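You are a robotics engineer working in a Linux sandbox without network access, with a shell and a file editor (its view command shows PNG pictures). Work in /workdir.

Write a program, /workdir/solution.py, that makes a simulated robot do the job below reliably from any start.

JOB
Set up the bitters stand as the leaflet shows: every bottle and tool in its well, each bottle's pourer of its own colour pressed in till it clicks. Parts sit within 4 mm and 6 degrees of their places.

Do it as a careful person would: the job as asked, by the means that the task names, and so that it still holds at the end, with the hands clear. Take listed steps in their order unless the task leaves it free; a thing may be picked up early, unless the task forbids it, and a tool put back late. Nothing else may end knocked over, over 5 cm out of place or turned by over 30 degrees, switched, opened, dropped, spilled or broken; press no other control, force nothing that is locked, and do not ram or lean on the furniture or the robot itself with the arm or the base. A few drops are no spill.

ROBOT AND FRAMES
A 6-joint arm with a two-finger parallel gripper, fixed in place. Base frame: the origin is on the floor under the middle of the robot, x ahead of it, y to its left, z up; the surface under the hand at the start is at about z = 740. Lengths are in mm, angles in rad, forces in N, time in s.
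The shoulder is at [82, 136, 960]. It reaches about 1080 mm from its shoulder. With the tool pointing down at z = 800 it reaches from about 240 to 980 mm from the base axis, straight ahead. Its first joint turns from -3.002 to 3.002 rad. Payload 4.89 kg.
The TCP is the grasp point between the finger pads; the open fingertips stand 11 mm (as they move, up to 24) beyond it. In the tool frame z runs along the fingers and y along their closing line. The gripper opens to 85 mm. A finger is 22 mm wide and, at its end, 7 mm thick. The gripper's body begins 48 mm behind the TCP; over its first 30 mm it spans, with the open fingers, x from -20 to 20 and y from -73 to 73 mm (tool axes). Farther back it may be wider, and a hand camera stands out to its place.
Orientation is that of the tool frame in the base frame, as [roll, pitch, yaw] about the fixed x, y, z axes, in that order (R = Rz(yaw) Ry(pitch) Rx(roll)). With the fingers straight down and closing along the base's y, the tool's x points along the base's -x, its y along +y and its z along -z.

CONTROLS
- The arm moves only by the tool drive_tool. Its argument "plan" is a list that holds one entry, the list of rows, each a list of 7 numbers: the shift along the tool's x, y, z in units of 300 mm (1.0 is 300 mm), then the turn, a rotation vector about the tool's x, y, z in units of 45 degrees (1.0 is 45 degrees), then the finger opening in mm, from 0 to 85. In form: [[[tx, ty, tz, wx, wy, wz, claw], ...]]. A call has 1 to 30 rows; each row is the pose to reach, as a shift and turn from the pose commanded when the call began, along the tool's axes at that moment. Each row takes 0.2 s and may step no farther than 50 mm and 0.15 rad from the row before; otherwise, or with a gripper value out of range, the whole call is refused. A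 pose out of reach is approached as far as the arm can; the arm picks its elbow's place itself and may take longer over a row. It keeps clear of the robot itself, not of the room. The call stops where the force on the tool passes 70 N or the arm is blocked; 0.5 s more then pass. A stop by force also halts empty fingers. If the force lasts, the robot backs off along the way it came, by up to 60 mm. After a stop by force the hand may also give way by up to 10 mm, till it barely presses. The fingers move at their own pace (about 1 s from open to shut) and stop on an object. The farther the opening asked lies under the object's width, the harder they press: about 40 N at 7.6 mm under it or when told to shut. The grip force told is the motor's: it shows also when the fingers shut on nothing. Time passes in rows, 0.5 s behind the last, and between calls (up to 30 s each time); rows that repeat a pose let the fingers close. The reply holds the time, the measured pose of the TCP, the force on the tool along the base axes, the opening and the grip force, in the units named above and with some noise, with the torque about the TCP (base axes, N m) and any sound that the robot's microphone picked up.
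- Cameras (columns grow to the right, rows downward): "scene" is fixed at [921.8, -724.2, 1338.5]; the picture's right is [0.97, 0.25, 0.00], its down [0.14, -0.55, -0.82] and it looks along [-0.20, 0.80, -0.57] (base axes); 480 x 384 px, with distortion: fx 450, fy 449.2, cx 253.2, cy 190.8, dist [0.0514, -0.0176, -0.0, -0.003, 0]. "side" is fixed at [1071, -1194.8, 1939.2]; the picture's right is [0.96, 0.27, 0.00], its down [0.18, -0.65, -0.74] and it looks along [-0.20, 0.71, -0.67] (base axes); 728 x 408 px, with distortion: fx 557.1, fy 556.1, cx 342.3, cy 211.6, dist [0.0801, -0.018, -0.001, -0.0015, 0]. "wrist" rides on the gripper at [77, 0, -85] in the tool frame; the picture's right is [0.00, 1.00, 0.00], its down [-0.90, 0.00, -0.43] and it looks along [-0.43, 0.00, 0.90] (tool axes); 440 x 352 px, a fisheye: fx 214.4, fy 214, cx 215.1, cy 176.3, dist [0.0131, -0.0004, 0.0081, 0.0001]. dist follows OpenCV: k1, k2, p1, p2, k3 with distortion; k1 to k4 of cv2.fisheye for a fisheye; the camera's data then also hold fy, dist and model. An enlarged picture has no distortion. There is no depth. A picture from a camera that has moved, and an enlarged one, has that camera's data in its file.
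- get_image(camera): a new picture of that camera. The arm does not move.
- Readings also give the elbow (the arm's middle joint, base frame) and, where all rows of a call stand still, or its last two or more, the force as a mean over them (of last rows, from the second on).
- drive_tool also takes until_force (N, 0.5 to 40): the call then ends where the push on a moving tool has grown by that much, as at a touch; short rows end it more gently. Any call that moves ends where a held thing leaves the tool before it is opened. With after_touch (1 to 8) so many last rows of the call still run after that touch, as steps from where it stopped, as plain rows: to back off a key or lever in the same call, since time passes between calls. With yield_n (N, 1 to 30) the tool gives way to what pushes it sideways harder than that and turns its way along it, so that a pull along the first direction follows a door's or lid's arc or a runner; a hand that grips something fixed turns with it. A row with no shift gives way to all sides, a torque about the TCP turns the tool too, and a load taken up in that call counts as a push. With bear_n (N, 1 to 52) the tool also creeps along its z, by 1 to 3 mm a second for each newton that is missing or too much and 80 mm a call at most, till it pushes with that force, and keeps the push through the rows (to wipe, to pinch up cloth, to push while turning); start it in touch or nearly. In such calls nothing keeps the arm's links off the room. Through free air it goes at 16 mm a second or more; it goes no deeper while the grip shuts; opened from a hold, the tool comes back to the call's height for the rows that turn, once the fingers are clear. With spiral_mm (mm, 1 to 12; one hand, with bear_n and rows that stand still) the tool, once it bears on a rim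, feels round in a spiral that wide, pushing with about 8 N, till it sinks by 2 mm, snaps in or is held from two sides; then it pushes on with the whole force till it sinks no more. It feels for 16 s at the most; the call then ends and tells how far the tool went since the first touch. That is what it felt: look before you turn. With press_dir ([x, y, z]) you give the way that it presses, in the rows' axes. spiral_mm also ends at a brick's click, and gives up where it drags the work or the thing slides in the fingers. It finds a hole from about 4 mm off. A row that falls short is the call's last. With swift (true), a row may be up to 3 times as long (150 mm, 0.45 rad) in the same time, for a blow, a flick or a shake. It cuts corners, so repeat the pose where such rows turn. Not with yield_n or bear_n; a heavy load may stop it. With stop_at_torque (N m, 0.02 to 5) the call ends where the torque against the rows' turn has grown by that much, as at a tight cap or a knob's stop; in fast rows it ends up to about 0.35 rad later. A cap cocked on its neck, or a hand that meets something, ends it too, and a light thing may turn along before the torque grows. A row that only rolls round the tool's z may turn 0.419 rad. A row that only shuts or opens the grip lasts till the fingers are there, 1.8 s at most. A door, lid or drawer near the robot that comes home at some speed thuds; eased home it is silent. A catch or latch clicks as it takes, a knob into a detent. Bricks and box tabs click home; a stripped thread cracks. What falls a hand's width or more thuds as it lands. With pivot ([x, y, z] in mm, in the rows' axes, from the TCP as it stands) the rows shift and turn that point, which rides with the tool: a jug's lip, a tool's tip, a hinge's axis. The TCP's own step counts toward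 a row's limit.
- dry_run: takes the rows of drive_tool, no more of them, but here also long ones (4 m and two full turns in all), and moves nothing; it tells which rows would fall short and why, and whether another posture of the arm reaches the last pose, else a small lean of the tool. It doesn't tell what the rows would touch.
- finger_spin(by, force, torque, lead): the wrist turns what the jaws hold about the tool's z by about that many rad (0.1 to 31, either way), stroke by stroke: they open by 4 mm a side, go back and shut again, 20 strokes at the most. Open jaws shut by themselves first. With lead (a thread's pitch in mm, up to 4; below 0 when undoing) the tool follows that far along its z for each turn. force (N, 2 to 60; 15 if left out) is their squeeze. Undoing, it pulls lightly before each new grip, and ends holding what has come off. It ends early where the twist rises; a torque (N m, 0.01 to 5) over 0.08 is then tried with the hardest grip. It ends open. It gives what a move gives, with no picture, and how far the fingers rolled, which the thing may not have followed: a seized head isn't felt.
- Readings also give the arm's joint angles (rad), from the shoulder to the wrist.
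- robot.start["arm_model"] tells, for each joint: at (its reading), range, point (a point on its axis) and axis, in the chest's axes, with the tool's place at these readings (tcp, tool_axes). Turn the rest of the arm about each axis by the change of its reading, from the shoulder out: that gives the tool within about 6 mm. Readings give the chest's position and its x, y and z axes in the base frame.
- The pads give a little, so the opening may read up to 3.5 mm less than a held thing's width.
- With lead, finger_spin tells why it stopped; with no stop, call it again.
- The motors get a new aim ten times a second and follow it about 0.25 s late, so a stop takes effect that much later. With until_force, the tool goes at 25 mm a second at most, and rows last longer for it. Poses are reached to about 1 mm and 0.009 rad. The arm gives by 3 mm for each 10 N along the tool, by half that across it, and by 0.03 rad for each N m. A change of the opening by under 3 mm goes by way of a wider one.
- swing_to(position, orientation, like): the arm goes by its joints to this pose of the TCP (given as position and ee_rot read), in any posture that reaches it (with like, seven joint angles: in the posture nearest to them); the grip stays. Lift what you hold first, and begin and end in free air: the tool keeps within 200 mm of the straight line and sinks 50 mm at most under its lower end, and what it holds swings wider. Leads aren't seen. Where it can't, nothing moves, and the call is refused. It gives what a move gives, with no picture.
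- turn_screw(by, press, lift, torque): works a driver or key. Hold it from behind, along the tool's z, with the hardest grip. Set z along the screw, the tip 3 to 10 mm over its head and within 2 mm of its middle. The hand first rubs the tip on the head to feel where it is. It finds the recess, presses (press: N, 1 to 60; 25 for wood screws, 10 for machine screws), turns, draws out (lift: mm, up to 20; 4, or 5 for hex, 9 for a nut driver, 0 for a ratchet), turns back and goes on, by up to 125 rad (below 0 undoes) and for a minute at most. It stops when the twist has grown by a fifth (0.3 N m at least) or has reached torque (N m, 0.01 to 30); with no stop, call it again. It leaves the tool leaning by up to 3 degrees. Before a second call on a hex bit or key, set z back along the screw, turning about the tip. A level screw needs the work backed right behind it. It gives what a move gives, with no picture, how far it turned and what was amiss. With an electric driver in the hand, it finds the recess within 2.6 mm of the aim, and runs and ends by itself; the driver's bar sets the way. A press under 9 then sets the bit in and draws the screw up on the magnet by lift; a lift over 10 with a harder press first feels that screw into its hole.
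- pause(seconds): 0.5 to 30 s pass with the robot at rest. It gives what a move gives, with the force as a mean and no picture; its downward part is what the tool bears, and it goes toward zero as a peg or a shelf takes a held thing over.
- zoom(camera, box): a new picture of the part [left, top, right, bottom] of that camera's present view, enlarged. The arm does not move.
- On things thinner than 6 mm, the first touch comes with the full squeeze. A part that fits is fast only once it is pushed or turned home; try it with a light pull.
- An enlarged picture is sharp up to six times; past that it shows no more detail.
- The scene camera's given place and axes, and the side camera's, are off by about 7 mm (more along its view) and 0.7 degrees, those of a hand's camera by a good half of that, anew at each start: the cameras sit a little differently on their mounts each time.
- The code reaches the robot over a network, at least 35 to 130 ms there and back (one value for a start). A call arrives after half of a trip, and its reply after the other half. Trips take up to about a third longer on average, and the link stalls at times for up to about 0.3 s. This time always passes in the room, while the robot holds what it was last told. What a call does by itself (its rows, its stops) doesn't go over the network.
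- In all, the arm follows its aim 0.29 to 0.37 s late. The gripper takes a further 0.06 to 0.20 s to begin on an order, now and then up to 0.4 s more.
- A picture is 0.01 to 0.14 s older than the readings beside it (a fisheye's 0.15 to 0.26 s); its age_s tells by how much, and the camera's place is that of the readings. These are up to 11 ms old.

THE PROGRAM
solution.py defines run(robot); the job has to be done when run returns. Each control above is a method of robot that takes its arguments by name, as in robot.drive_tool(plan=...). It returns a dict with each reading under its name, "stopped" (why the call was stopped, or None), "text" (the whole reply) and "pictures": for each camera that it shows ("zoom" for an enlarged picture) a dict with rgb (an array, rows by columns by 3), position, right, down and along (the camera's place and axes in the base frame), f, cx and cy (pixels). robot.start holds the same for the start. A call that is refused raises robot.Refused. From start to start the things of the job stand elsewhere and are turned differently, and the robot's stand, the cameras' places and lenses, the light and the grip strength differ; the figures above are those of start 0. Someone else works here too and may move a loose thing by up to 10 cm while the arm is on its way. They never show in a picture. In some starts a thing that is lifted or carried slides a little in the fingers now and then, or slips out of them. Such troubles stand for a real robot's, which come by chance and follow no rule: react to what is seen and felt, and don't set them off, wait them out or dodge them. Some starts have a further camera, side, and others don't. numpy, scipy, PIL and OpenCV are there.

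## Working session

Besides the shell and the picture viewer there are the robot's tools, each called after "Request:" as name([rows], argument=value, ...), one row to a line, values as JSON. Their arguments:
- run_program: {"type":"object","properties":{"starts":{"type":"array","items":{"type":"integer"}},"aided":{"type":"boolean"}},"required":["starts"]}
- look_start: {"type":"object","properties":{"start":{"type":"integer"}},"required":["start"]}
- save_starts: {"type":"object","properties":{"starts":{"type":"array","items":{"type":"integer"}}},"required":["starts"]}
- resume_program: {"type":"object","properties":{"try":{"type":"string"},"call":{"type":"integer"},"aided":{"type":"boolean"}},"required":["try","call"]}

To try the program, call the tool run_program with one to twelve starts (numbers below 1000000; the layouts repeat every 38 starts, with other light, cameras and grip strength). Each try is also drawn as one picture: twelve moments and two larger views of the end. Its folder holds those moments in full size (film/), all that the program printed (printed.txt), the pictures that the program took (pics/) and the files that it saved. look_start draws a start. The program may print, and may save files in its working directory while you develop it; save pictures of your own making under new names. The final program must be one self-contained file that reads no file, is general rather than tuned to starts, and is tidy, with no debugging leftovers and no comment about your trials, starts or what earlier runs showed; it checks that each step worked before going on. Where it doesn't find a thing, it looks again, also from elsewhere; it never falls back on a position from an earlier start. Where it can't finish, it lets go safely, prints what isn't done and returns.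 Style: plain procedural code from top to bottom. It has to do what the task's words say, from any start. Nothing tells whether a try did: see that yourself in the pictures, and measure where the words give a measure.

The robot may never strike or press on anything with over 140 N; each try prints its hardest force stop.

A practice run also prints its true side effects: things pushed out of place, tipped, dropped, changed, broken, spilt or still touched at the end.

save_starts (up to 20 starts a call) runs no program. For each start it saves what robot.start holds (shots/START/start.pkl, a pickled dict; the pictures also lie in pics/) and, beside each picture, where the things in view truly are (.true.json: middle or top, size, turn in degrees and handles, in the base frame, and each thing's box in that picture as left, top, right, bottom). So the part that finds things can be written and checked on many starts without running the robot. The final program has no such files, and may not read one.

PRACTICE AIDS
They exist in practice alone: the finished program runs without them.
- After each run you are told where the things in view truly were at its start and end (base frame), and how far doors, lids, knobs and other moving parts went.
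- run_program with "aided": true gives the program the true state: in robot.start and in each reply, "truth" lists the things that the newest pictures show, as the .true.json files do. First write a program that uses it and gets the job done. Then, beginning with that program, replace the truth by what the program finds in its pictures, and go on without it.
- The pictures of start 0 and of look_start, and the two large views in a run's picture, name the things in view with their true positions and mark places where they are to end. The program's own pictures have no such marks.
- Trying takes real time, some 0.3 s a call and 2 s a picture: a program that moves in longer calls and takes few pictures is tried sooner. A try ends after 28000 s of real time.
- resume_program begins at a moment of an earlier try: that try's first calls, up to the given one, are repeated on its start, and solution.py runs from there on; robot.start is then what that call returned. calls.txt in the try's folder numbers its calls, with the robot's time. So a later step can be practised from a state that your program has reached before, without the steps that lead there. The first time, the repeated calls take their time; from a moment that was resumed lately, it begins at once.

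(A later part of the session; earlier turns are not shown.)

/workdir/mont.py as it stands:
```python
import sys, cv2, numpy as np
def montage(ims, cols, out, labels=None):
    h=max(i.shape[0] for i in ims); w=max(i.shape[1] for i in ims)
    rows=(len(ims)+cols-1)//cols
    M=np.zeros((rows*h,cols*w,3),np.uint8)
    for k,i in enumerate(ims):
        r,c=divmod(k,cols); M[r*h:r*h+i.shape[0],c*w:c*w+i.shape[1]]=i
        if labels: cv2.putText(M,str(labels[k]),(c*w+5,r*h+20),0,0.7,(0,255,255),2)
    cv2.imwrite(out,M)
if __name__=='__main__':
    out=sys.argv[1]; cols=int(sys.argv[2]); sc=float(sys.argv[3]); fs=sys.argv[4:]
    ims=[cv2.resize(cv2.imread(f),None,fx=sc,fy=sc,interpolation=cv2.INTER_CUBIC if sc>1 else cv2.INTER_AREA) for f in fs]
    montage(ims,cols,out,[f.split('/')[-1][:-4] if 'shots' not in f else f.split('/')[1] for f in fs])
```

View /workdir/v/a.png

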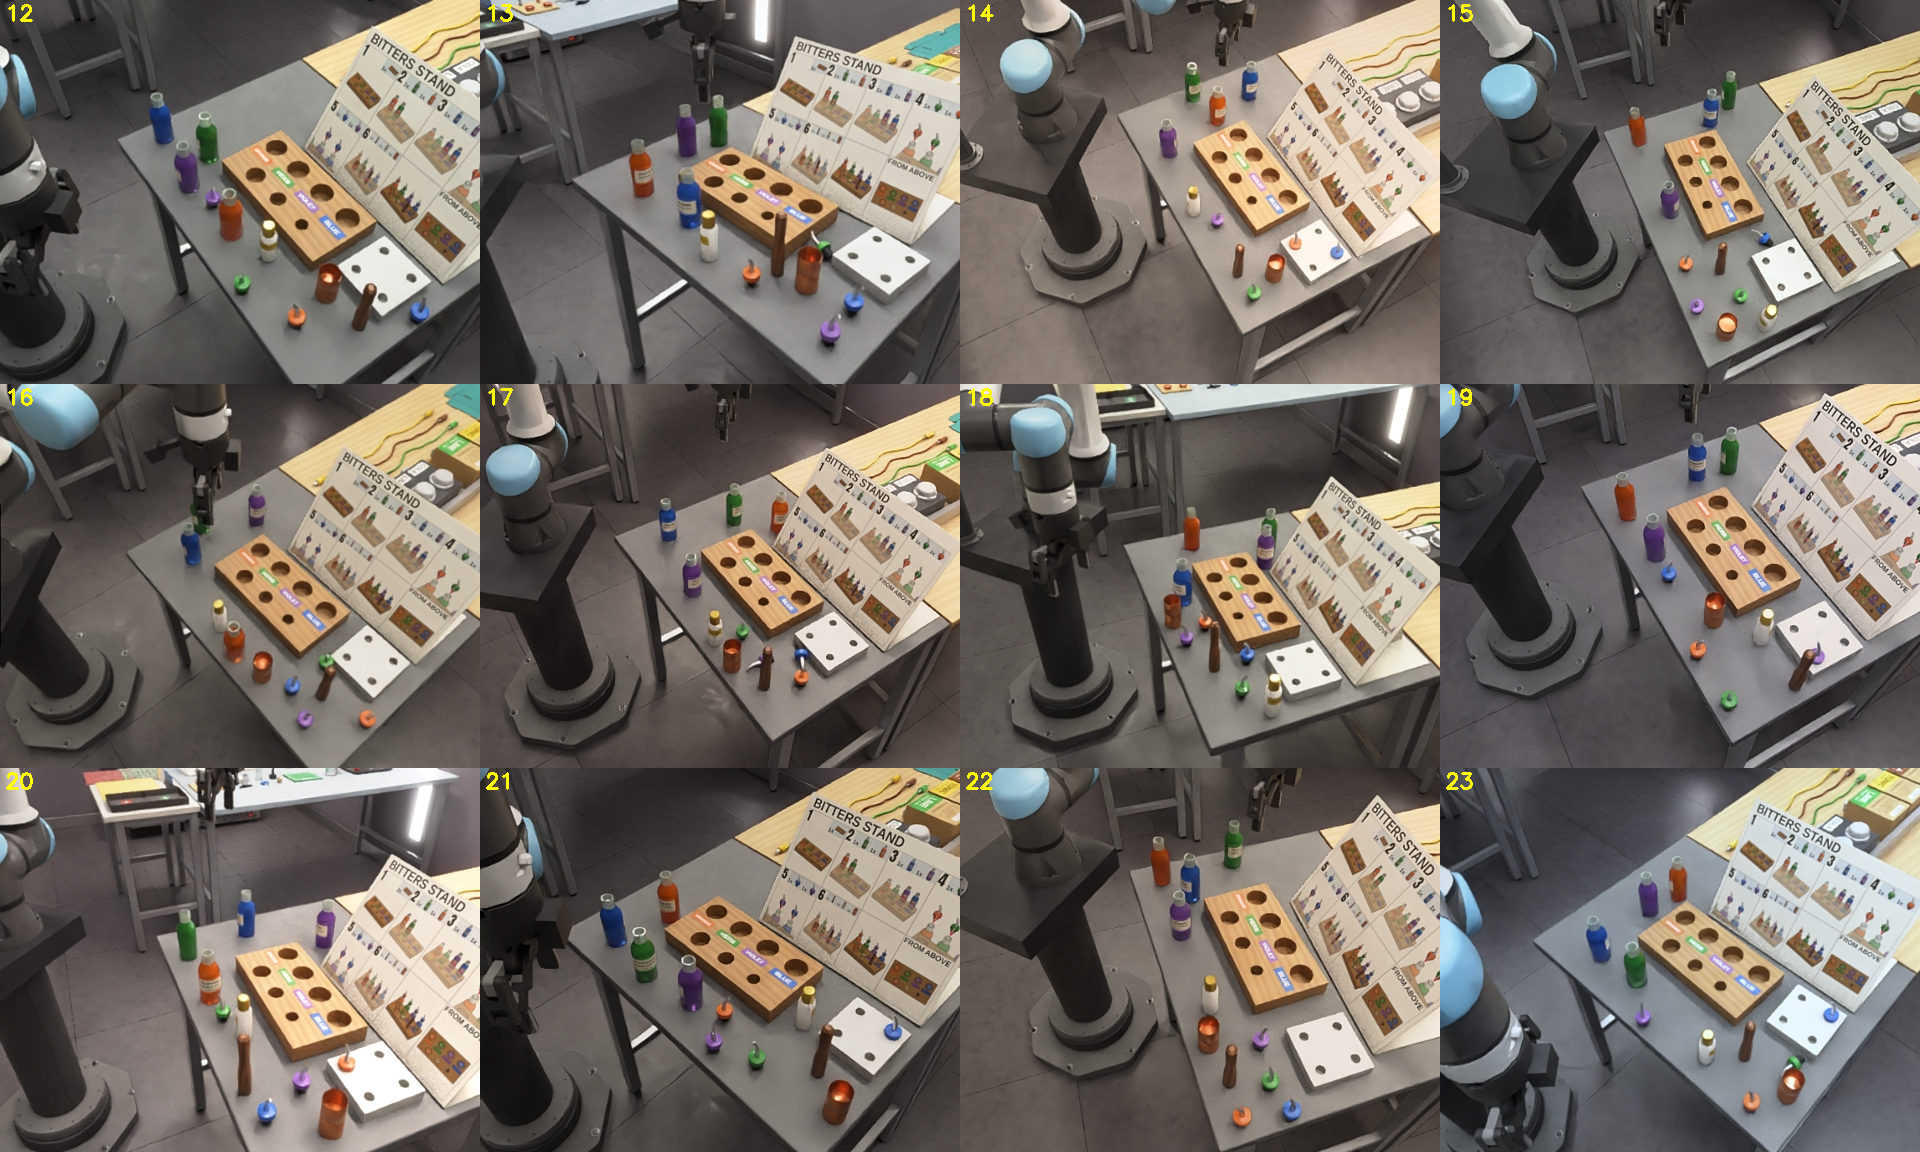

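View /workdir/v/b.png

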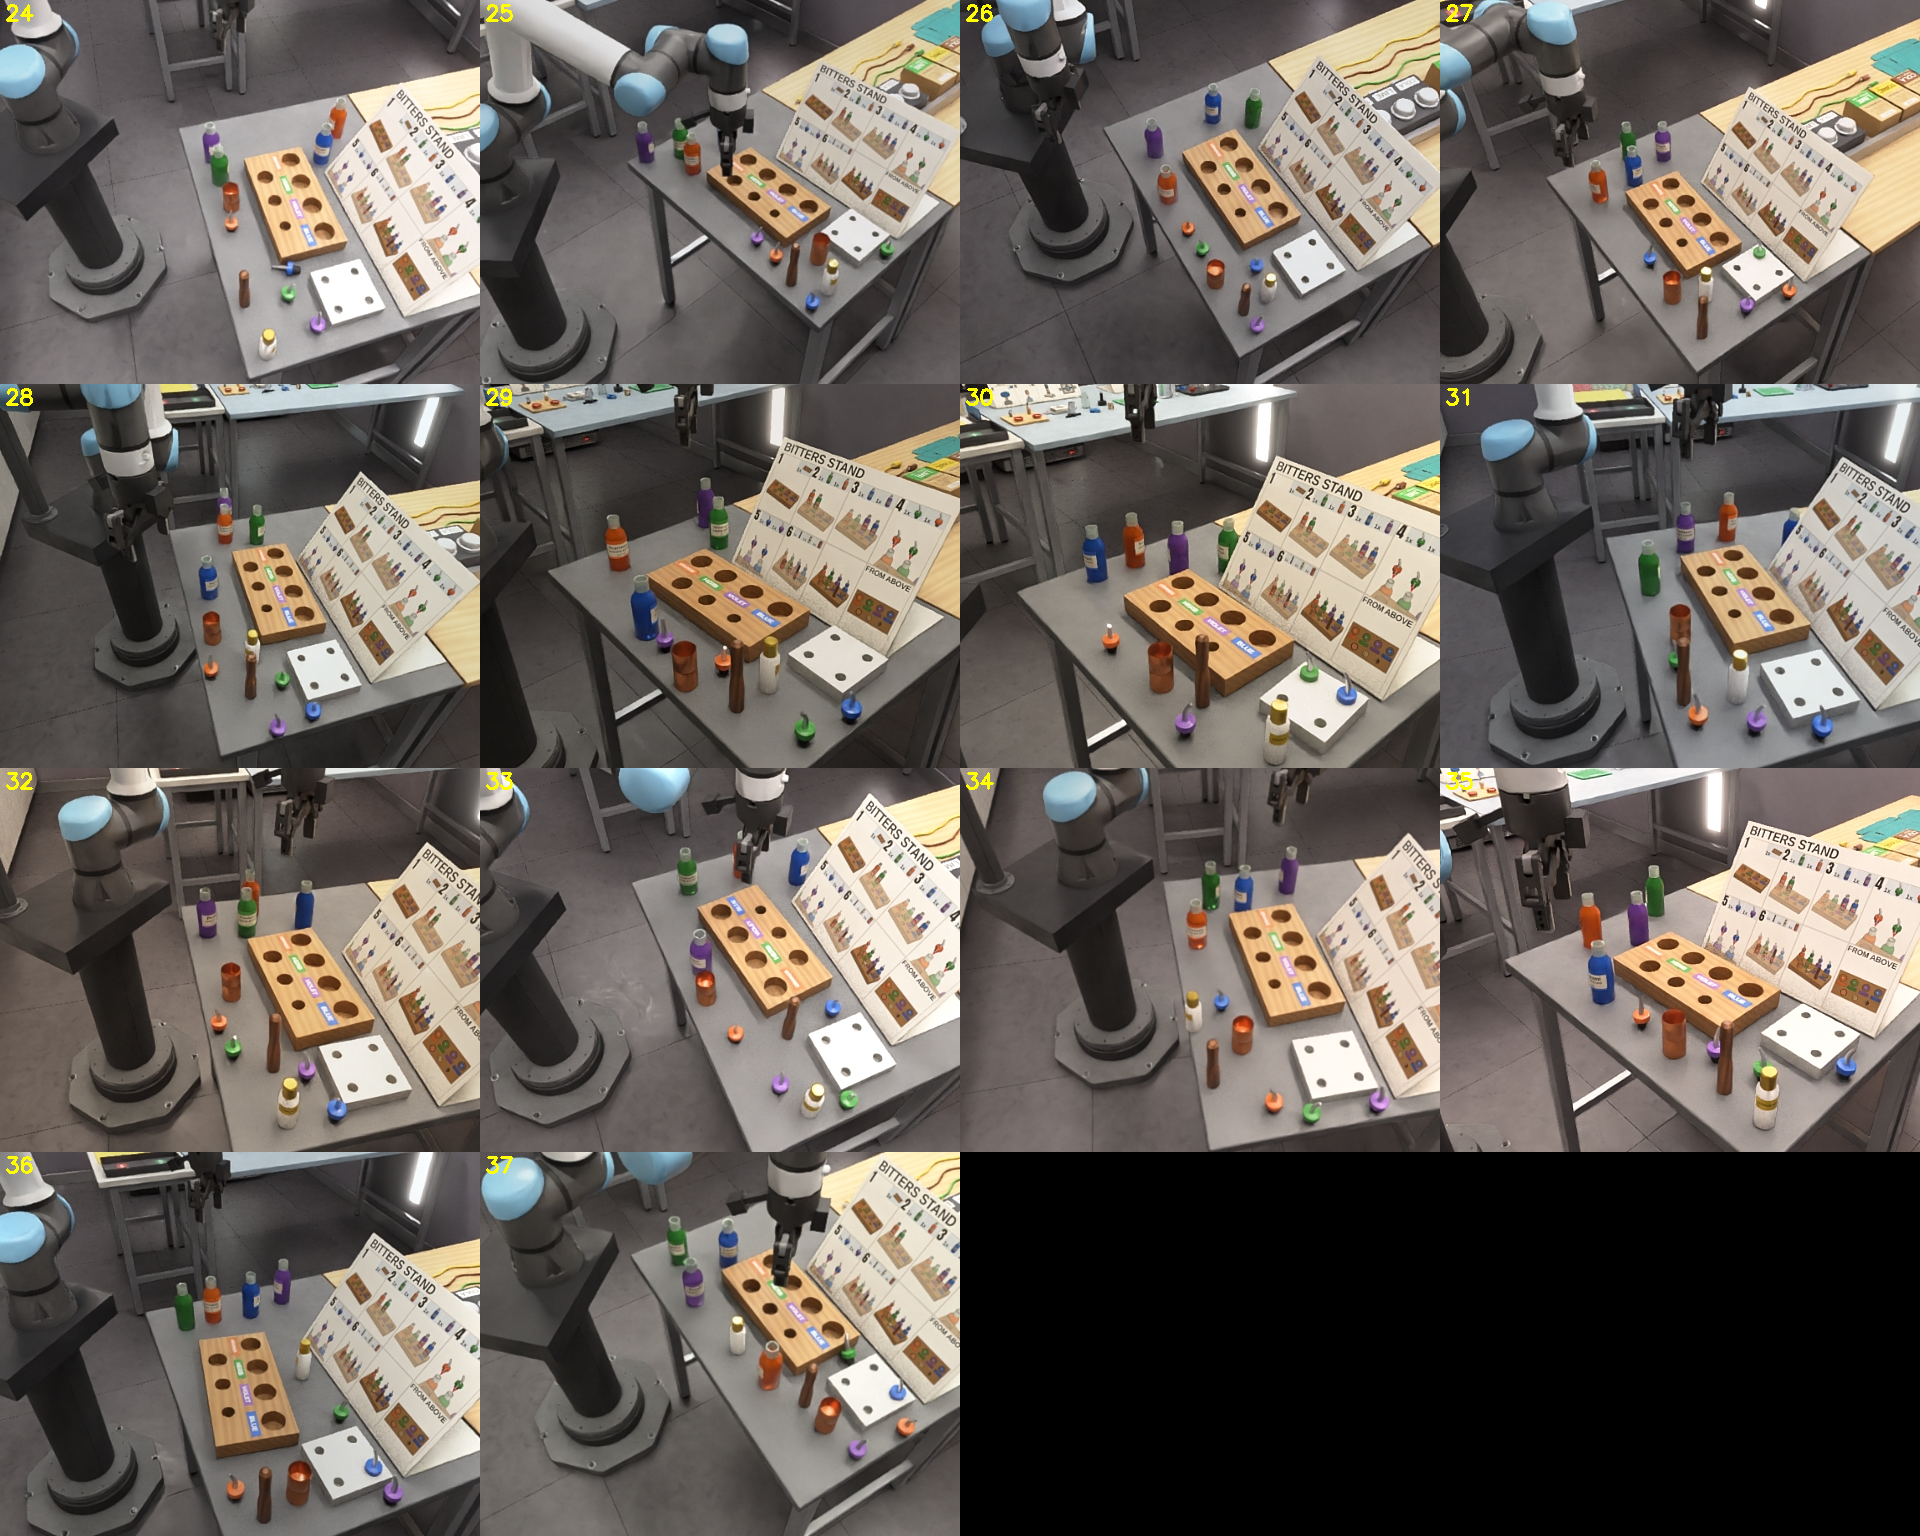

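```bash
cd /workdir; cat > solution.py <<'E'
import numpy as np
def run(robot):
    for box in ([240,50,400,178],[340,70,480,182],[240,130,400,258],[340,160,480,272],[100,100,260,228],[160,150,340,294],[200,230,400,384]):
        r=robot.zoom(camera='scene',box=box)
        p=r['pictures']['zoom']; print({k:(v if k!='rgb' else v.shape) for k,v in p.items()})
    r=robot.zoom(camera='wrist',box=[0,0,440,352])
    p=r['pictures']['zoom']; print({k:(v if k!='rgb' else v.shape) for k,v in p.items()})
    print(r['text'])
    r=robot.zoom(camera='wrist',box=[150,100,290,212])
    p=r['pictures']['zoom']; print({k:(v if k!='rgb' else v.shape) for k,v in p.items()})
    r=robot.drive_tool(plan=[[[0,0,-0.1,0,0,0,85]]])
    print(r['text'], r.keys(), r['pictures'].keys())
    r=robot.dry_run(plan=[[[0,0,-0.1,0,0,0,85],[-3,0,0,0,0,0,85]]])
    print(r)
E
```

```text
(no output)
```

Request:
run_program(starts=[2])

```text
start 2: the program ran to its end; ended at 2 s after 11 calls; force stops 0; side effects: none; picture: runs/003_start2/film.png
truly, at the start (base frame, mm): bitters stand middle [785.0, -14.0, 760.0], turned -45.0 degrees; small orange bottle middle [515.0, -14.0, 802.0], turned 65.0 degrees; small green bottle middle [641.0, 143.0, 802.0], turned -173.0 degrees; small purple bottle middle [744.0, 237.0, 802.0], turned 174.0 degrees; small blue bottle middle [531.0, 87.0, 802.0], turned 52.0 degrees; thimble measure middle [693.0, -141.0, 778.0], turned -74.0 degrees; citrus mister middle [905.0, -269.0, 791.0], turned -73.0 degrees; wooden muddler middle [863.0, -297.0, 808.0], turned 135.0 degrees; orange pourer middle [889.0, -341.0, 773.0], turned -58.0 degrees; green pourer middle [961.0, -75.0, 755.0], turned 176.0 degrees; purple pourer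 middle [762.0, -236.0, 773.0], turned 50.0 degrees; blue pourer middle [1037.0, -190.0, 782.0], turned -58.0 degrees
truly, at the end (base frame, mm): bitters stand middle [785.0, -14.0, 760.0], turned -45.0 degrees; small orange bottle middle [515.0, -14.0, 802.0], turned 65.0 degrees; small green bottle middle [641.0, 143.0, 802.0], turned -173.0 degrees; small purple bottle middle [744.0, 237.0, 802.0], turned 174.0 degrees; small blue bottle middle [531.0, 87.0, 802.0], turned 52.0 degrees; thimble measure middle [693.0, -141.0, 778.0], turned -74.0 degrees; citrus mister middle [905.0, -269.0, 791.0], turned -73.0 degrees; wooden muddler middle [863.0, -297.0, 808.0], turned 135.0 degrees; orange pourer middle [889.0, -341.0, 773.0], turned -58.0 degrees; green pourer middle [961.0, -75.0, 755.0], turned 176.0 degrees; purple pourer middle [762.0, -236.0, 773.0], turned 50.0 degrees; blue pourer middle [1037.0, -190.0, 782.0], turned -58.0 degrees
, 'along': array([ 0.0466,  0.7969, -0.6023]), 'f': 1529.3, 'cx': -294.8, 'cy': 105.7, 'age_s': 0.079, 'rgb': (384, 480, 3)}
{'position': array([ 724.6, -766.6, 1394. ]), 'right': array([ 0.9983, -0.0584,  0.    ]), 'down': array([-0.0352, -0.6013, -0.7983]), 'along': array([ 0.0466,  0.7969, -0.6023]), 'f': 1337.1, 'cx': 457.3, 'cy': 272.1, 'age_s': 0.076, 'rgb': (384, 480, 3)}
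{'position': array([ 724.6, -766.6, 1394. ]), 'right': array([ 0.9983, -0.0584,  0.    ]), 'down': array([-0.0352, -0.6013, -0.7983]), 'along': array([ 0.0466,  0.7969, -0.6023]), 'f': 1189.2, 'cx': 247.9, 'cy': 108.9, 'age_s': 0.073, 'rgb': (384, 480, 3)}
{'position': array([ 724.6, -766.6, 1394. ]), 'right': array([ 0.9983, -0.0584,  0.    ]), 'down': array([-0.0352, -0.6013, -0.7983]), 'along': array([ 0.0466,  0.7969, -0.6023]), 'f': 1072.8, 'cx': 127.7, 'cy': -85.9, 'age_s': 0.07, 'rgb': (384, 480, 3)}
{'position': array([ 323.9,  193.3, 1143.6]), 'right': array([-1.e-04,  1.e+00, -6.e-04]), 'down': array([9.034e-01, 4.000e-04, 4.288e-01]), 'along': array([ 4.288e-01, -5.000e-04, -9.034e-01]), 'f': 102.6, 'cx': 219.8, 'cy': 219.8, 'age_s': 0.185, 'rgb': (440, 440, 3)}
0.48 times; it has an f, cx and cy of its own
{'position': array([ 323.9,  193.3, 1143.6]), 'right': array([-1.e-04,  1.e+00, -5.e-04]), 'down': array([9.034e-01, 4.000e-04, 4.288e-01]), 'along': array([ 4.288e-01, -5.000e-04, -9.034e-01]), 'f': 622.3, 'cx': 203.3, 'cy': 286.0, 'age_s': 0.192, 'rgb': (440, 440, 3)}
t: 2.1
position: [398.8, 193.1, 1089.4]
ee_rot: [3.141, 0.002, -3.142]
force: [-0.7, 0.7, -0.9]
ft_torque: [0.0, 0.04, 0.01]
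gripper_width: 85.1
finger_force: 0.0
joint angles: [0.168, -0.297, 0.0, 1.958, 1.662, 1.571, 0.168]
elbow: [-64.5, -14.6, 1366.4]
joints allow a turn about the tool's z of: [2.793, -3.142]
chest position: [-0.0, 0.0, 960.1]
chest axes: [[1.0, 0.0, 0.0], [0.0, 1.0, 0.0], [0.0, 0.0, 1.0]] dict_keys(['stopped', 'text', 't', 'position', 'ee_rot', 'force', 'ft_torque', 'gripper_width', 'finger_force', 'joint angles', 'elbow', "joints allow a turn about the tool's z of", 'chest position', 'chest axes', 'pictures']) dict_keys([])
{'stopped': None, 'text': 'would fall short: row 2 (row 2: joint 3 at its end (1 is at the shoulder); short by 432.0 mm and 0.0 rad; no clear posture reaches the last pose from here)', 'would fall short': 'row 2 (row 2: joint 3 at its end (1 is at the shoulder); short by 432.0 mm and 0.0 rad; no clear posture reaches the last pose from here)', 'pictures': {}}
```

```bash
cd /workdir; ls -R runs/003_start2 | head -50; cat runs/003_start2/calls.txt; python3 mont.py v/a.png 3 1.3 runs/003_start2/pics/*zoom*.png
```

```text
runs/003_start2:
calls.txt
film
film.png
pics
printed.txt
solution.py

runs/003_start2/film:
00_0s.png
01_0s.png
02_0s.png
03_0s.png
04_0s.png
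05_0s.png
06_2s.png
07_2s.png
08_2s.png
09_2s.png
10_2s.png
11_2s.png

runs/003_start2/pics:
000_scene.json
000_scene.png
000_side.json
000_side.png
000_wrist.json
000_wrist.png
001_zoom.json
001_zoom.png
002_zoom.json
002_zoom.png
003_zoom.json
003_zoom.png
004_zoom.json
004_zoom.png
005_zoom.json
005_zoom.png
006_zoom.json
006_zoom.png
007_zoom.json
007_zoom.png
008_zoom.json
008_zoom.png
009_zoom.json
009_zoom.png
1 0.1 s zoom
2 0.2 s zoom
3 0.4 s zoom
4 0.5 s zoom
5 0.6 s zoom
6 0.8 s zoom
7 0.9 s zoom
8 1.0 s zoom
9 1.2 s zoom
10 2.1 s drive_tool
11 2.2 s dry_run
```

View /workdir/v/a.png

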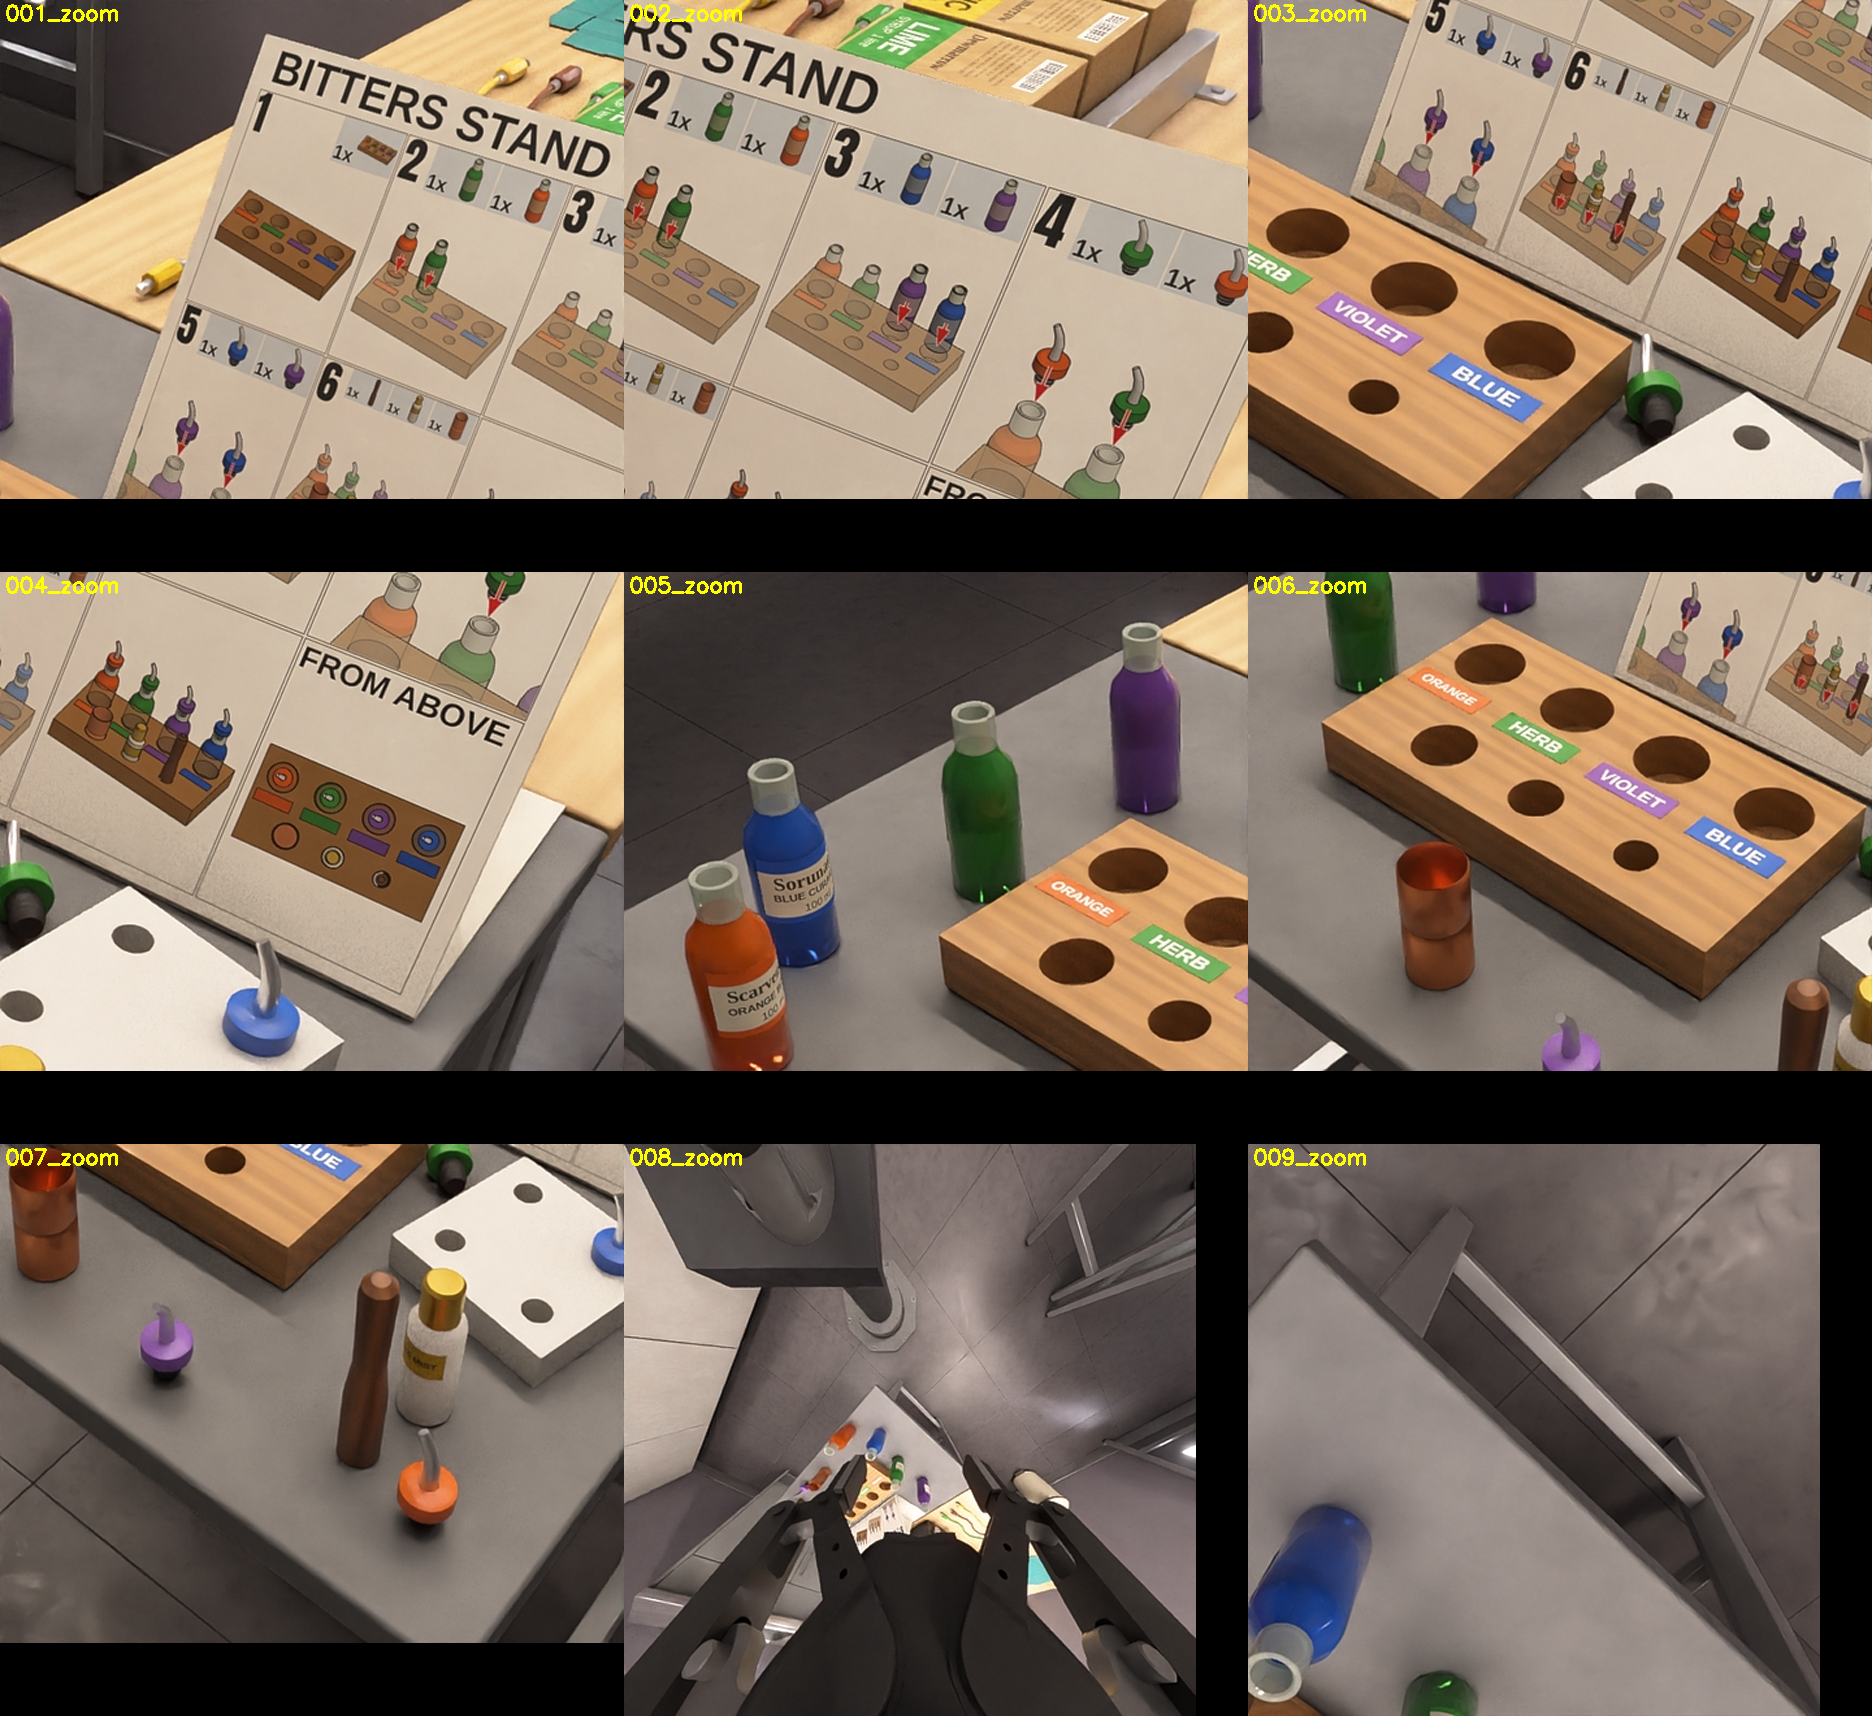

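```bash
cd /workdir; cat > solution.py <<'E'
import numpy as np
def run(robot):
    for box in ([395,195,465,251],[345,180,415,236],[415,120,480,180],[265,140,335,196],[305,155,375,211],[310,85,380,141],[360,100,430,156],[320,205,370,245],[370,235,420,275]):
        r=robot.zoom(camera='scene',box=box)
E
```

```text
(no output)
```

Request:
run_program(starts=[2])

```text
start 2: the program ran to its end; ended at 1 s after 9 calls; force stops 0; side effects: none; picture: runs/004_start2/film.png
truly, at the start (base frame, mm): bitters stand middle [785.0, -14.0, 760.0], turned -45.0 degrees; small orange bottle middle [515.0, -14.0, 802.0], turned 65.0 degrees; small green bottle middle [641.0, 143.0, 802.0], turned -173.0 degrees; small purple bottle middle [744.0, 237.0, 802.0], turned 174.0 degrees; small blue bottle middle [531.0, 87.0, 802.0], turned 52.0 degrees; thimble measure middle [693.0, -141.0, 778.0], turned -74.0 degrees; citrus mister middle [905.0, -269.0, 791.0], turned -73.0 degrees; wooden muddler middle [863.0, -297.0, 808.0], turned 135.0 degrees; orange pourer middle [889.0, -341.0, 773.0], turned -58.0 degrees; green pourer middle [961.0, -75.0, 755.0], turned 176.0 degrees; purple pourer middle [762.0, -236.0, 773.0], turned 50.0 degrees; blue pourer middle [1037.0, -190.0, 782.0], turned -58.0 degrees
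truly, at the end (base frame, mm): bitters stand middle [785.0, -14.0, 760.0], turned -45.0 degrees; small orange bottle middle [515.0, -14.0, 802.0], turned 65.0 degrees; small green bottle middle [641.0, 143.0, 802.0], turned -173.0 degrees; small purple bottle middle [744.0, 237.0, 802.0], turned 174.0 degrees; small blue bottle middle [531.0, 87.0, 802.0], turned 52.0 degrees; thimble measure middle [693.0, -141.0, 778.0], turned -74.0 degrees; citrus mister middle [905.0, -269.0, 791.0], turned -73.0 degrees; wooden muddler middle [863.0, -297.0, 808.0], turned 135.0 degrees; orange pourer middle [889.0, -341.0, 773.0], turned -58.0 degrees; green pourer middle [961.0, -75.0, 755.0], turned 176.0 degrees; purple pourer middle [762.0, -236.0, 773.0], turned 50.0 degrees; blue pourer middle [1037.0, -190.0, 782.0], turned -58.0 degrees
```

```bash
cd /workdir; d=$(ls -d runs/* | tail -1); python3 mont.py v/a.png 3 1.35 $d/pics/*zoom*.png
```

```text
(no output)
```

View /workdir/v/a.png

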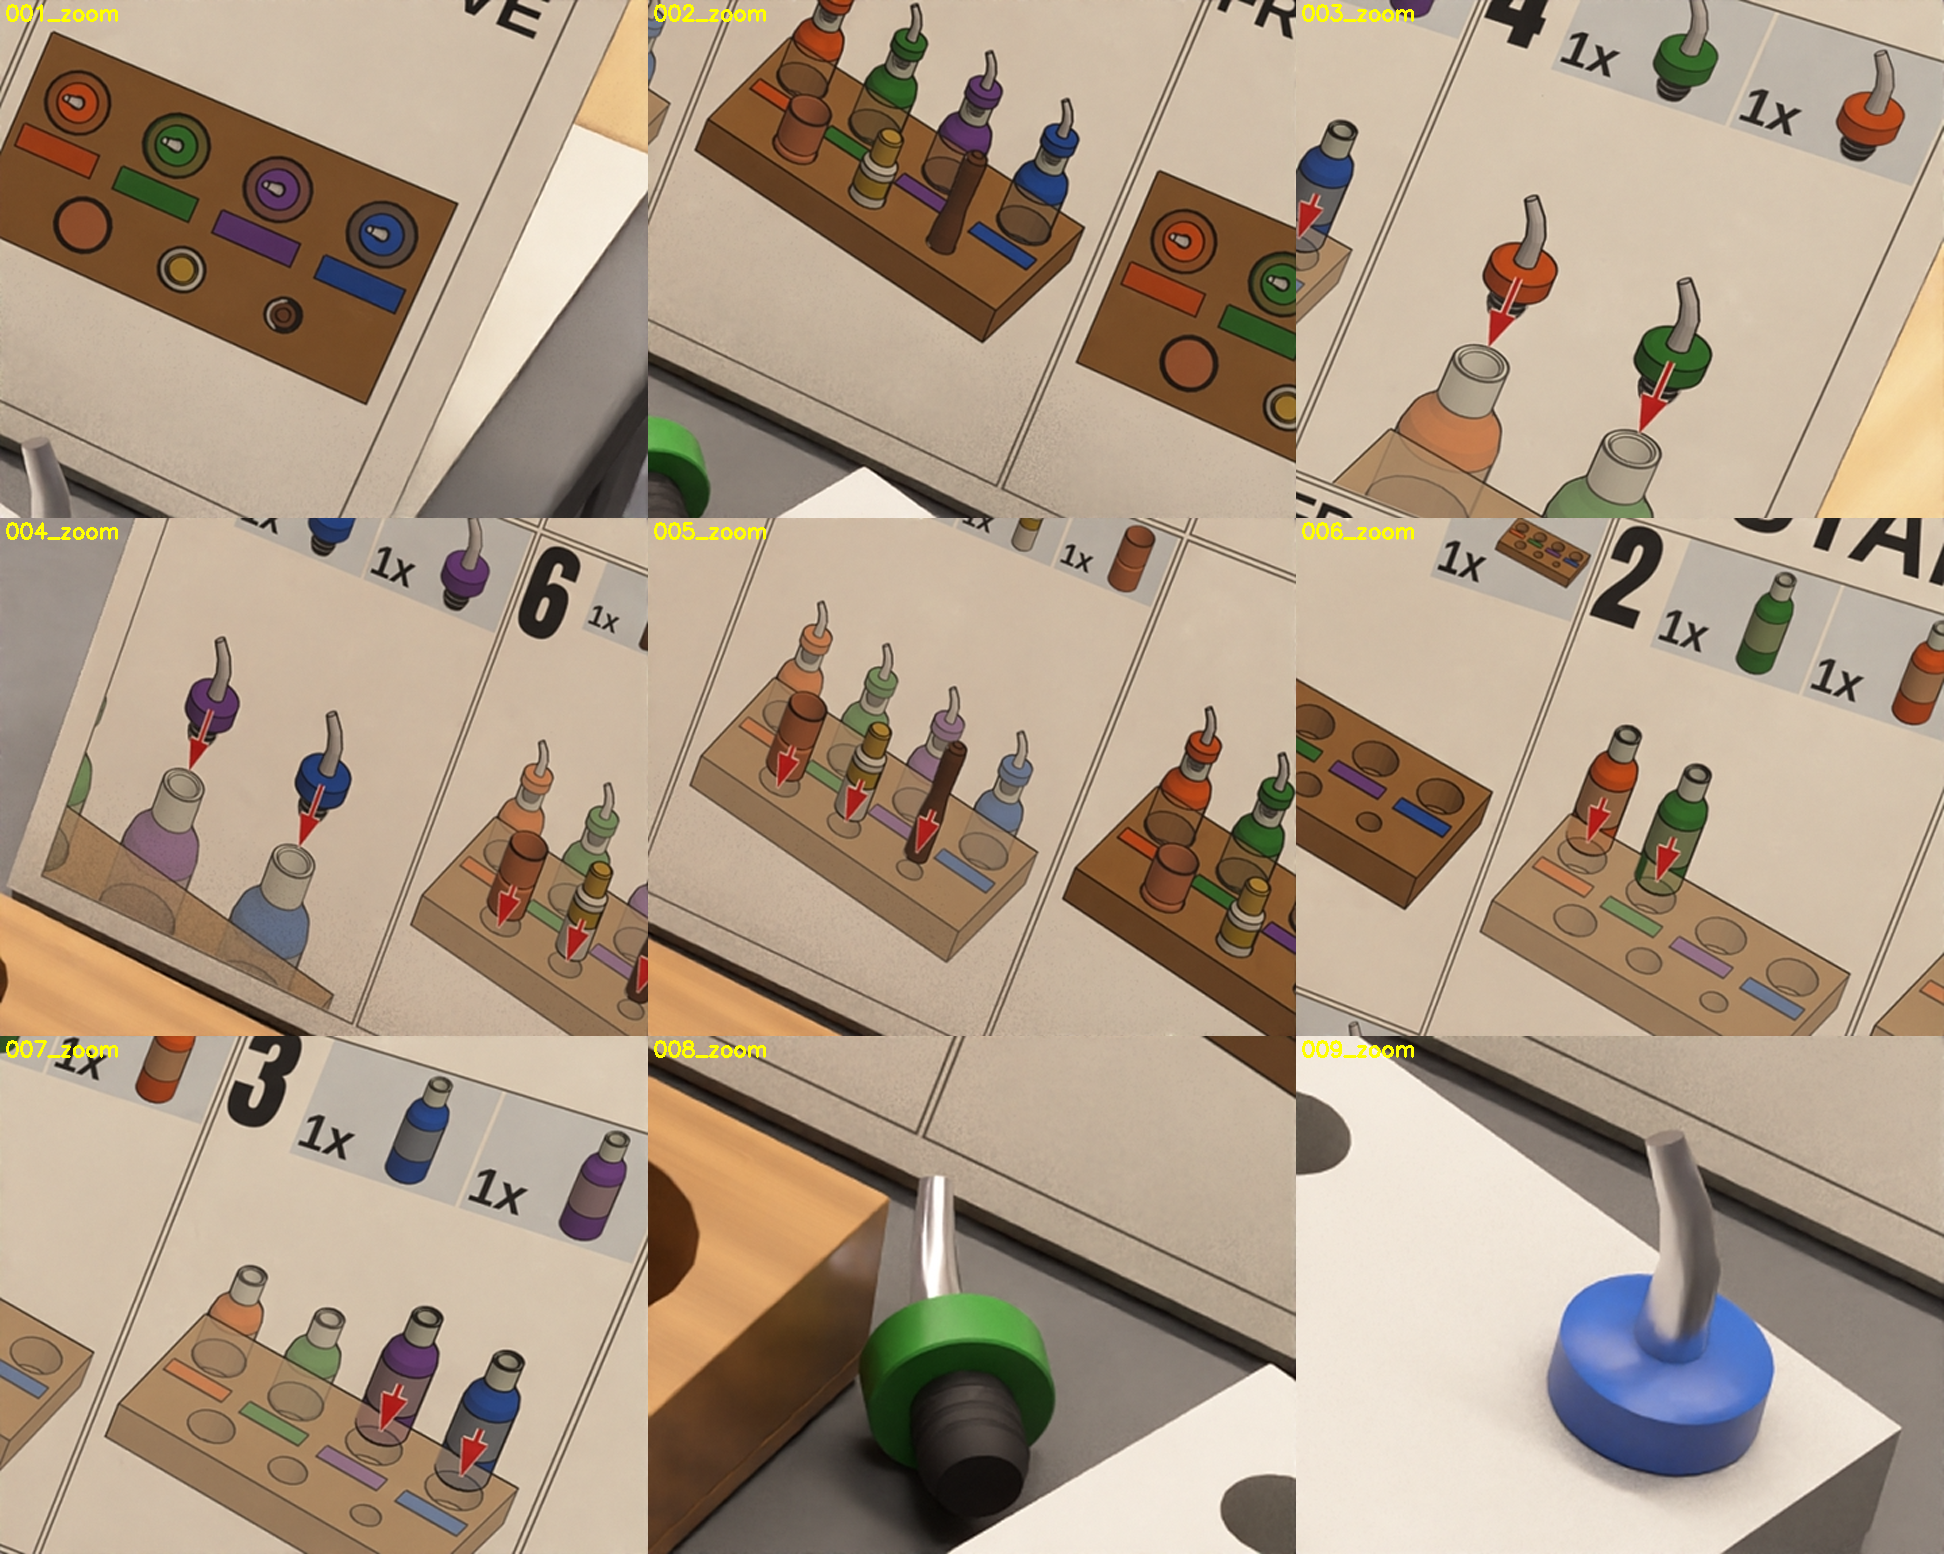

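```bash
cd /workdir; pip list 2>/dev/null | head -30; mkdir -p dev; cat > dev/lib0.py <<'E'
import numpy as np, cv2, pickle
from scipy.spatial.transform import Rotation as Rot
S={}
def note(r):
    if 'position' in r:
        S['p']=np.array(r['position'],float); S['R']=Rot.from_euler('xyz',r['ee_rot']).as_matrix(); S['r']=r
    return r
def down(yaw,tilt=0.0):
    # tool x along heading yaw; tilt>0 leans the fingers toward -x
    c,s=np.cos(yaw),np.sin(yaw)
    R=np.array([[c,s,0],[s,-c,0],[0,0,-1.]])
    return R@Rot.from_rotvec([0,-tilt,0]).as_matrix()
def move(p,R=None,claw=None,step=40,**kw):
    robot=S['robot']
    if R is None: R=S['R']
    if claw is not None: S['claw']=claw
    while True:
        d=S['R'].T@(np.array(p,float)-S['p']); w=Rot.from_matrix(S['R'].T@R).as_rotvec()
        n=int(max(1,np.ceil(np.linalg.norm(d)/step),np.ceil(np.linalg.norm(w)/0.14)))
        rows=[[*(d*k/n/300),*(w*k/n/(np.pi/4)),S['claw']] for k in range(1,min(n,30)+1)]
        r=note(robot.drive_tool(plan=[[[float(v) for v in x] for x in rows]],**kw))
        if r['stopped']: print('stopped',r['stopped'])
        if n<=30 or r['stopped']: return r
def fish(pic,P):
    q=(np.atleast_2d(P)-pic['position'])@np.array([pic['right'],pic['down'],pic['along']]).T
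    a=q[:,:2]/q[:,2:]; r=np.linalg.norm(a,axis=1,keepdims=True)+1e-9; k=pic['dist']
    if pic['model']=='fisheye':
        t=np.arctan(r); a=a/r*t*(1+k[0]*t**2+k[1]*t**4+k[2]*t**6+k[3]*t**8)
    else: a=a*(1+k[0]*r**2+k[1]*r**4)
    return a*[pic['f'],pic['fy']]+[pic['cx'],pic['cy']]
def zoom_at(cam,P,rad,tag=''):
    robot=S['robot']
    pic=dict(robot.start['pictures'][cam])
    if cam=='wrist':
        M=S['R']@S['R0'].T
        pic['position']=S['p']+M@(pic['position']-S['p0'])
        for k in ('right','down','along'): pic[k]=M@pic[k]
    u=fish(pic,np.array(P,float))[0]; h=rad*pic['f']/np.linalg.norm(P-pic['position'])
    H,W=pic['rgb'].shape[:2]
    r=robot.zoom(camera=cam,box=[int(max(0,u[0]-h)),int(max(0,u[1]-h)),int(min(W,u[0]+h)),int(min(H,u[1]+h))])
    z=dict(r['pictures']['zoom']); z.update(cam=cam,tag=tag,p=S['p'].copy(),R=S['R'].copy(),truth=r.get('truth'),width=S['r']['gripper_width'],q=S['r']['joint angles'])
    S['log'].append(z); return z
def snap(cam,tag=''):
    r=S['robot'].get_image(camera=cam)
    z=dict(r['pictures'][cam]); z.update(cam=cam,tag=tag,p=S['p'].copy(),R=S['R'].copy(),truth=r.get('truth'),width=S['r']['gripper_width'],q=S['r']['joint angles'])
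    S['log'].append(z); return z
def begin(robot):
    S.update(robot=robot,claw=85,log=[]); note(robot.start); S['p0']=S['p'].copy(); S['R0']=S['R'].copy()
    t=robot.start.get('truth') or []
    if isinstance(t,dict): t=t['things']
    return {x['name']:x for x in t}
def end():
    pickle.dump(S['log'],open('log.pkl','wb'))
def brief(r,tag=''):
    print(tag,{k:r.get(k) for k in ('t','position','ee_rot','force','ft_torque','gripper_width','finger_force','stopped')},[l for l in r['text'].split('\n') if l.split(':')[0] not in ('t','position','ee_rot','force','ft_torque','gripper_width','finger_force','joint angles','elbow','chest position','chest axes',"joints allow a turn about the tool's z of",'truth')])
E
cat dev/lib0.py > solution.py; cat >> solution.py <<'E'
def run(robot):
    T=begin(robot); print(list(T))
    # gripper seen from the scene camera
    move([560,-150,1060],down(np.pi))
    for yaw in (np.pi,np.pi/2):
        for cl in (85,45,0):
            if yaw!=np.pi/2 and cl!=85: continue
            move([640,-330,900],down(yaw),claw=cl); r=move(S['p'],claw=cl); r=move(S['p'],claw=cl); brief(r)
            zoom_at('scene',S['p']+[0,0,80],130,'grip'); snap('wrist','grip')
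    zoom_at('scene',S['p']+[0,0,200],260,'grip')
    move([640,-330,1000],down(np.pi/2),claw=85)
    move([640,-130,1050],down(np.pi))
    st=np.array(T['bitters stand']['centre'],float)
    for yaw,off in ((np.pi,[-30,0]),(np.radians(225),[0,0]),(np.radians(135),[-60,0]),(np.radians(290),[-60,-60])):
        brief(move([st[0]+off[0],st[1]+off[1],1050],down(yaw)))
        snap('wrist','survey'); zoom_at('wrist',st+[0,0,20],190,'stand')
    end()
E
```

```text
(no output)
```

Request:
run_program(starts=[2], aided=true)

```text
start 2: the program ran to its end; ended at 37 s after 36 calls; force stops 0; side effects: none; picture: runs/005_start2/film.png
truly, at the start (base frame, mm): bitters stand middle [785.0, -14.0, 760.0], turned -45.0 degrees; small orange bottle middle [515.0, -14.0, 802.0], turned 65.0 degrees; small green bottle middle [641.0, 143.0, 802.0], turned -173.0 degrees; small purple bottle middle [744.0, 237.0, 802.0], turned 174.0 degrees; small blue bottle middle [531.0, 87.0, 802.0], turned 52.0 degrees; thimble measure middle [693.0, -141.0, 778.0], turned -74.0 degrees; citrus mister middle [905.0, -269.0, 791.0], turned -73.0 degrees; wooden muddler middle [863.0, -297.0, 808.0], turned 135.0 degrees; orange pourer middle [889.0, -341.0, 773.0], turned -58.0 degrees; green pourer middle [961.0, -75.0, 755.0], turned 176.0 degrees; purple pourer middle [762.0, -236.0, 773.0], turned 50.0 degrees; blue pourer middle [1037.0, -190.0, 782.0], turned -58.0 degrees
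truly, at the end (base frame, mm): bitters stand middle [785.0, -14.0, 760.0], turned -45.0 degrees; small orange bottle middle [515.0, -14.0, 802.0], turned 65.0 degrees; small green bottle middle [641.0, 143.0, 802.0], turned -173.0 degrees; small purple bottle middle [744.0, 237.0, 802.0], turned 174.0 degrees; small blue bottle middle [531.0, 87.0, 802.0], turned 52.0 degrees; thimble measure middle [693.0, -141.0, 778.0], turned -74.0 degrees; citrus mister middle [905.0, -269.0, 791.0], turned -73.0 degrees; wooden muddler middle [863.0, -297.0, 808.0], turned 135.0 degrees; orange pourer middle [889.0, -341.0, 773.0], turned -58.0 degrees; green pourer middle [961.0, -75.0, 755.0], turned 176.0 degrees; purple pourer middle [762.0, -236.0, 773.0], turned 50.0 degrees; blue pourer middle [1037.0, -190.0, 782.0], turned -58.0 degrees; bitters leaflet middle [1034.0, 48.0, 873.0], turned -44.0 degrees; pourer block middle [989.0, -179.0, 753.0], turned -58.0 degrees
['bitters stand', 'small orange bottle', 'small green bottle', 'small purple bottle', 'small blue bottle', 'thimble measure', 'citrus mister', 'wooden muddler', 'orange pourer', 'green pourer', 'purple pourer', 'blue pourer']
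 {'t': 6.9, 'position': [639.7, -328.5, 902.1], 'ee_rot': [3.141, 0.0, -3.142], 'force': [-0.4, 0.2, -0.2], 'ft_torque': [-0.04, -0.02, -0.03], 'gripper_width': 85.1, 'finger_force': 0.0, 'stopped': None} ['mean force: [-0.35, 0.2, -0.28]']
 {'t': 12.1, 'position': [640.0, -331.5, 900.3], 'ee_rot': [-3.14, 0.0, 1.572], 'force': [0.0, 0.7, 0.3], 'ft_torque': [0.0, 0.01, 0.01], 'gripper_width': 85.1, 'finger_force': 0.0, 'stopped': None} ['mean force: [0.02, 0.2, -0.11]']
 {'t': 15.8, 'position': [639.7, -330.6, 899.6], 'ee_rot': [-3.14, 0.0, 1.572], 'force': [0.7, -1.1, 0.3], 'ft_torque': [0.03, 0.01, 0.0], 'gripper_width': 45.1, 'finger_force': 0.0, 'stopped': None} ['mean force: [-0.01, -0.11, 0.0]']
 {'t': 19.5, 'position': [639.9, -329.5, 900.4], 'ee_rot': [3.135, 0.002, 1.572], 'force': [0.2, -0.4, 0.7], 'ft_torque': [-0.03, 0.0, -0.01], 'gripper_width': 0.1, 'finger_force': 32.9, 'stopped': None} ['mean force: [-0.14, 0.15, -0.14]']
 {'t': 26.2, 'position': [755.7, -15.8, 1050.4], 'ee_rot': [-3.14, 0.0, 3.136], 'force': [-0.2, -0.3, -0.6], 'ft_torque': [-0.03, -0.02, 0.0], 'gripper_width': 85.0, 'finger_force': 0.1, 'stopped': None} []
 {'t': 28.4, 'position': [785.5, -13.5, 1048.2], 'ee_rot': [3.142, -0.007, -2.351], 'force': [0.8, 0.0, 0.5], 'ft_torque': [-0.01, 0.01, 0.03], 'gripper_width': 85.0, 'finger_force': 0.1, 'stopped': None} []
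 {'t': 31.9, 'position': [724.7, -13.6, 1050.1], 'ee_rot': [3.138, 0.0, 2.348], 'force': [-0.4, 0.8, 0.9], 'ft_torque': [-0.02, 0.02, 0.01], 'gripper_width': 85.0, 'finger_force': 0.0, 'stopped': None} []
 {'t': 36.9, 'position': [726.0, -74.8, 1050.8], 'ee_rot': [3.138, 0.007, -1.213], 'force': [0.0, 0.6, 0.3], 'ft_torque': [0.0, -0.02, 0.01], 'gripper_width': 85.0, 'finger_force': 0.1, 'stopped': None} []
```

```bash
cd /workdir; d=$(ls -d runs/* | tail -1); ls $d; python3 mont.py v/a.png 4 1.1 $(ls $d/pics/*.png | tail -n +4)
```

```text
calls.txt
film
film.png
log.pkl
pics
printed.txt
solution.py
```

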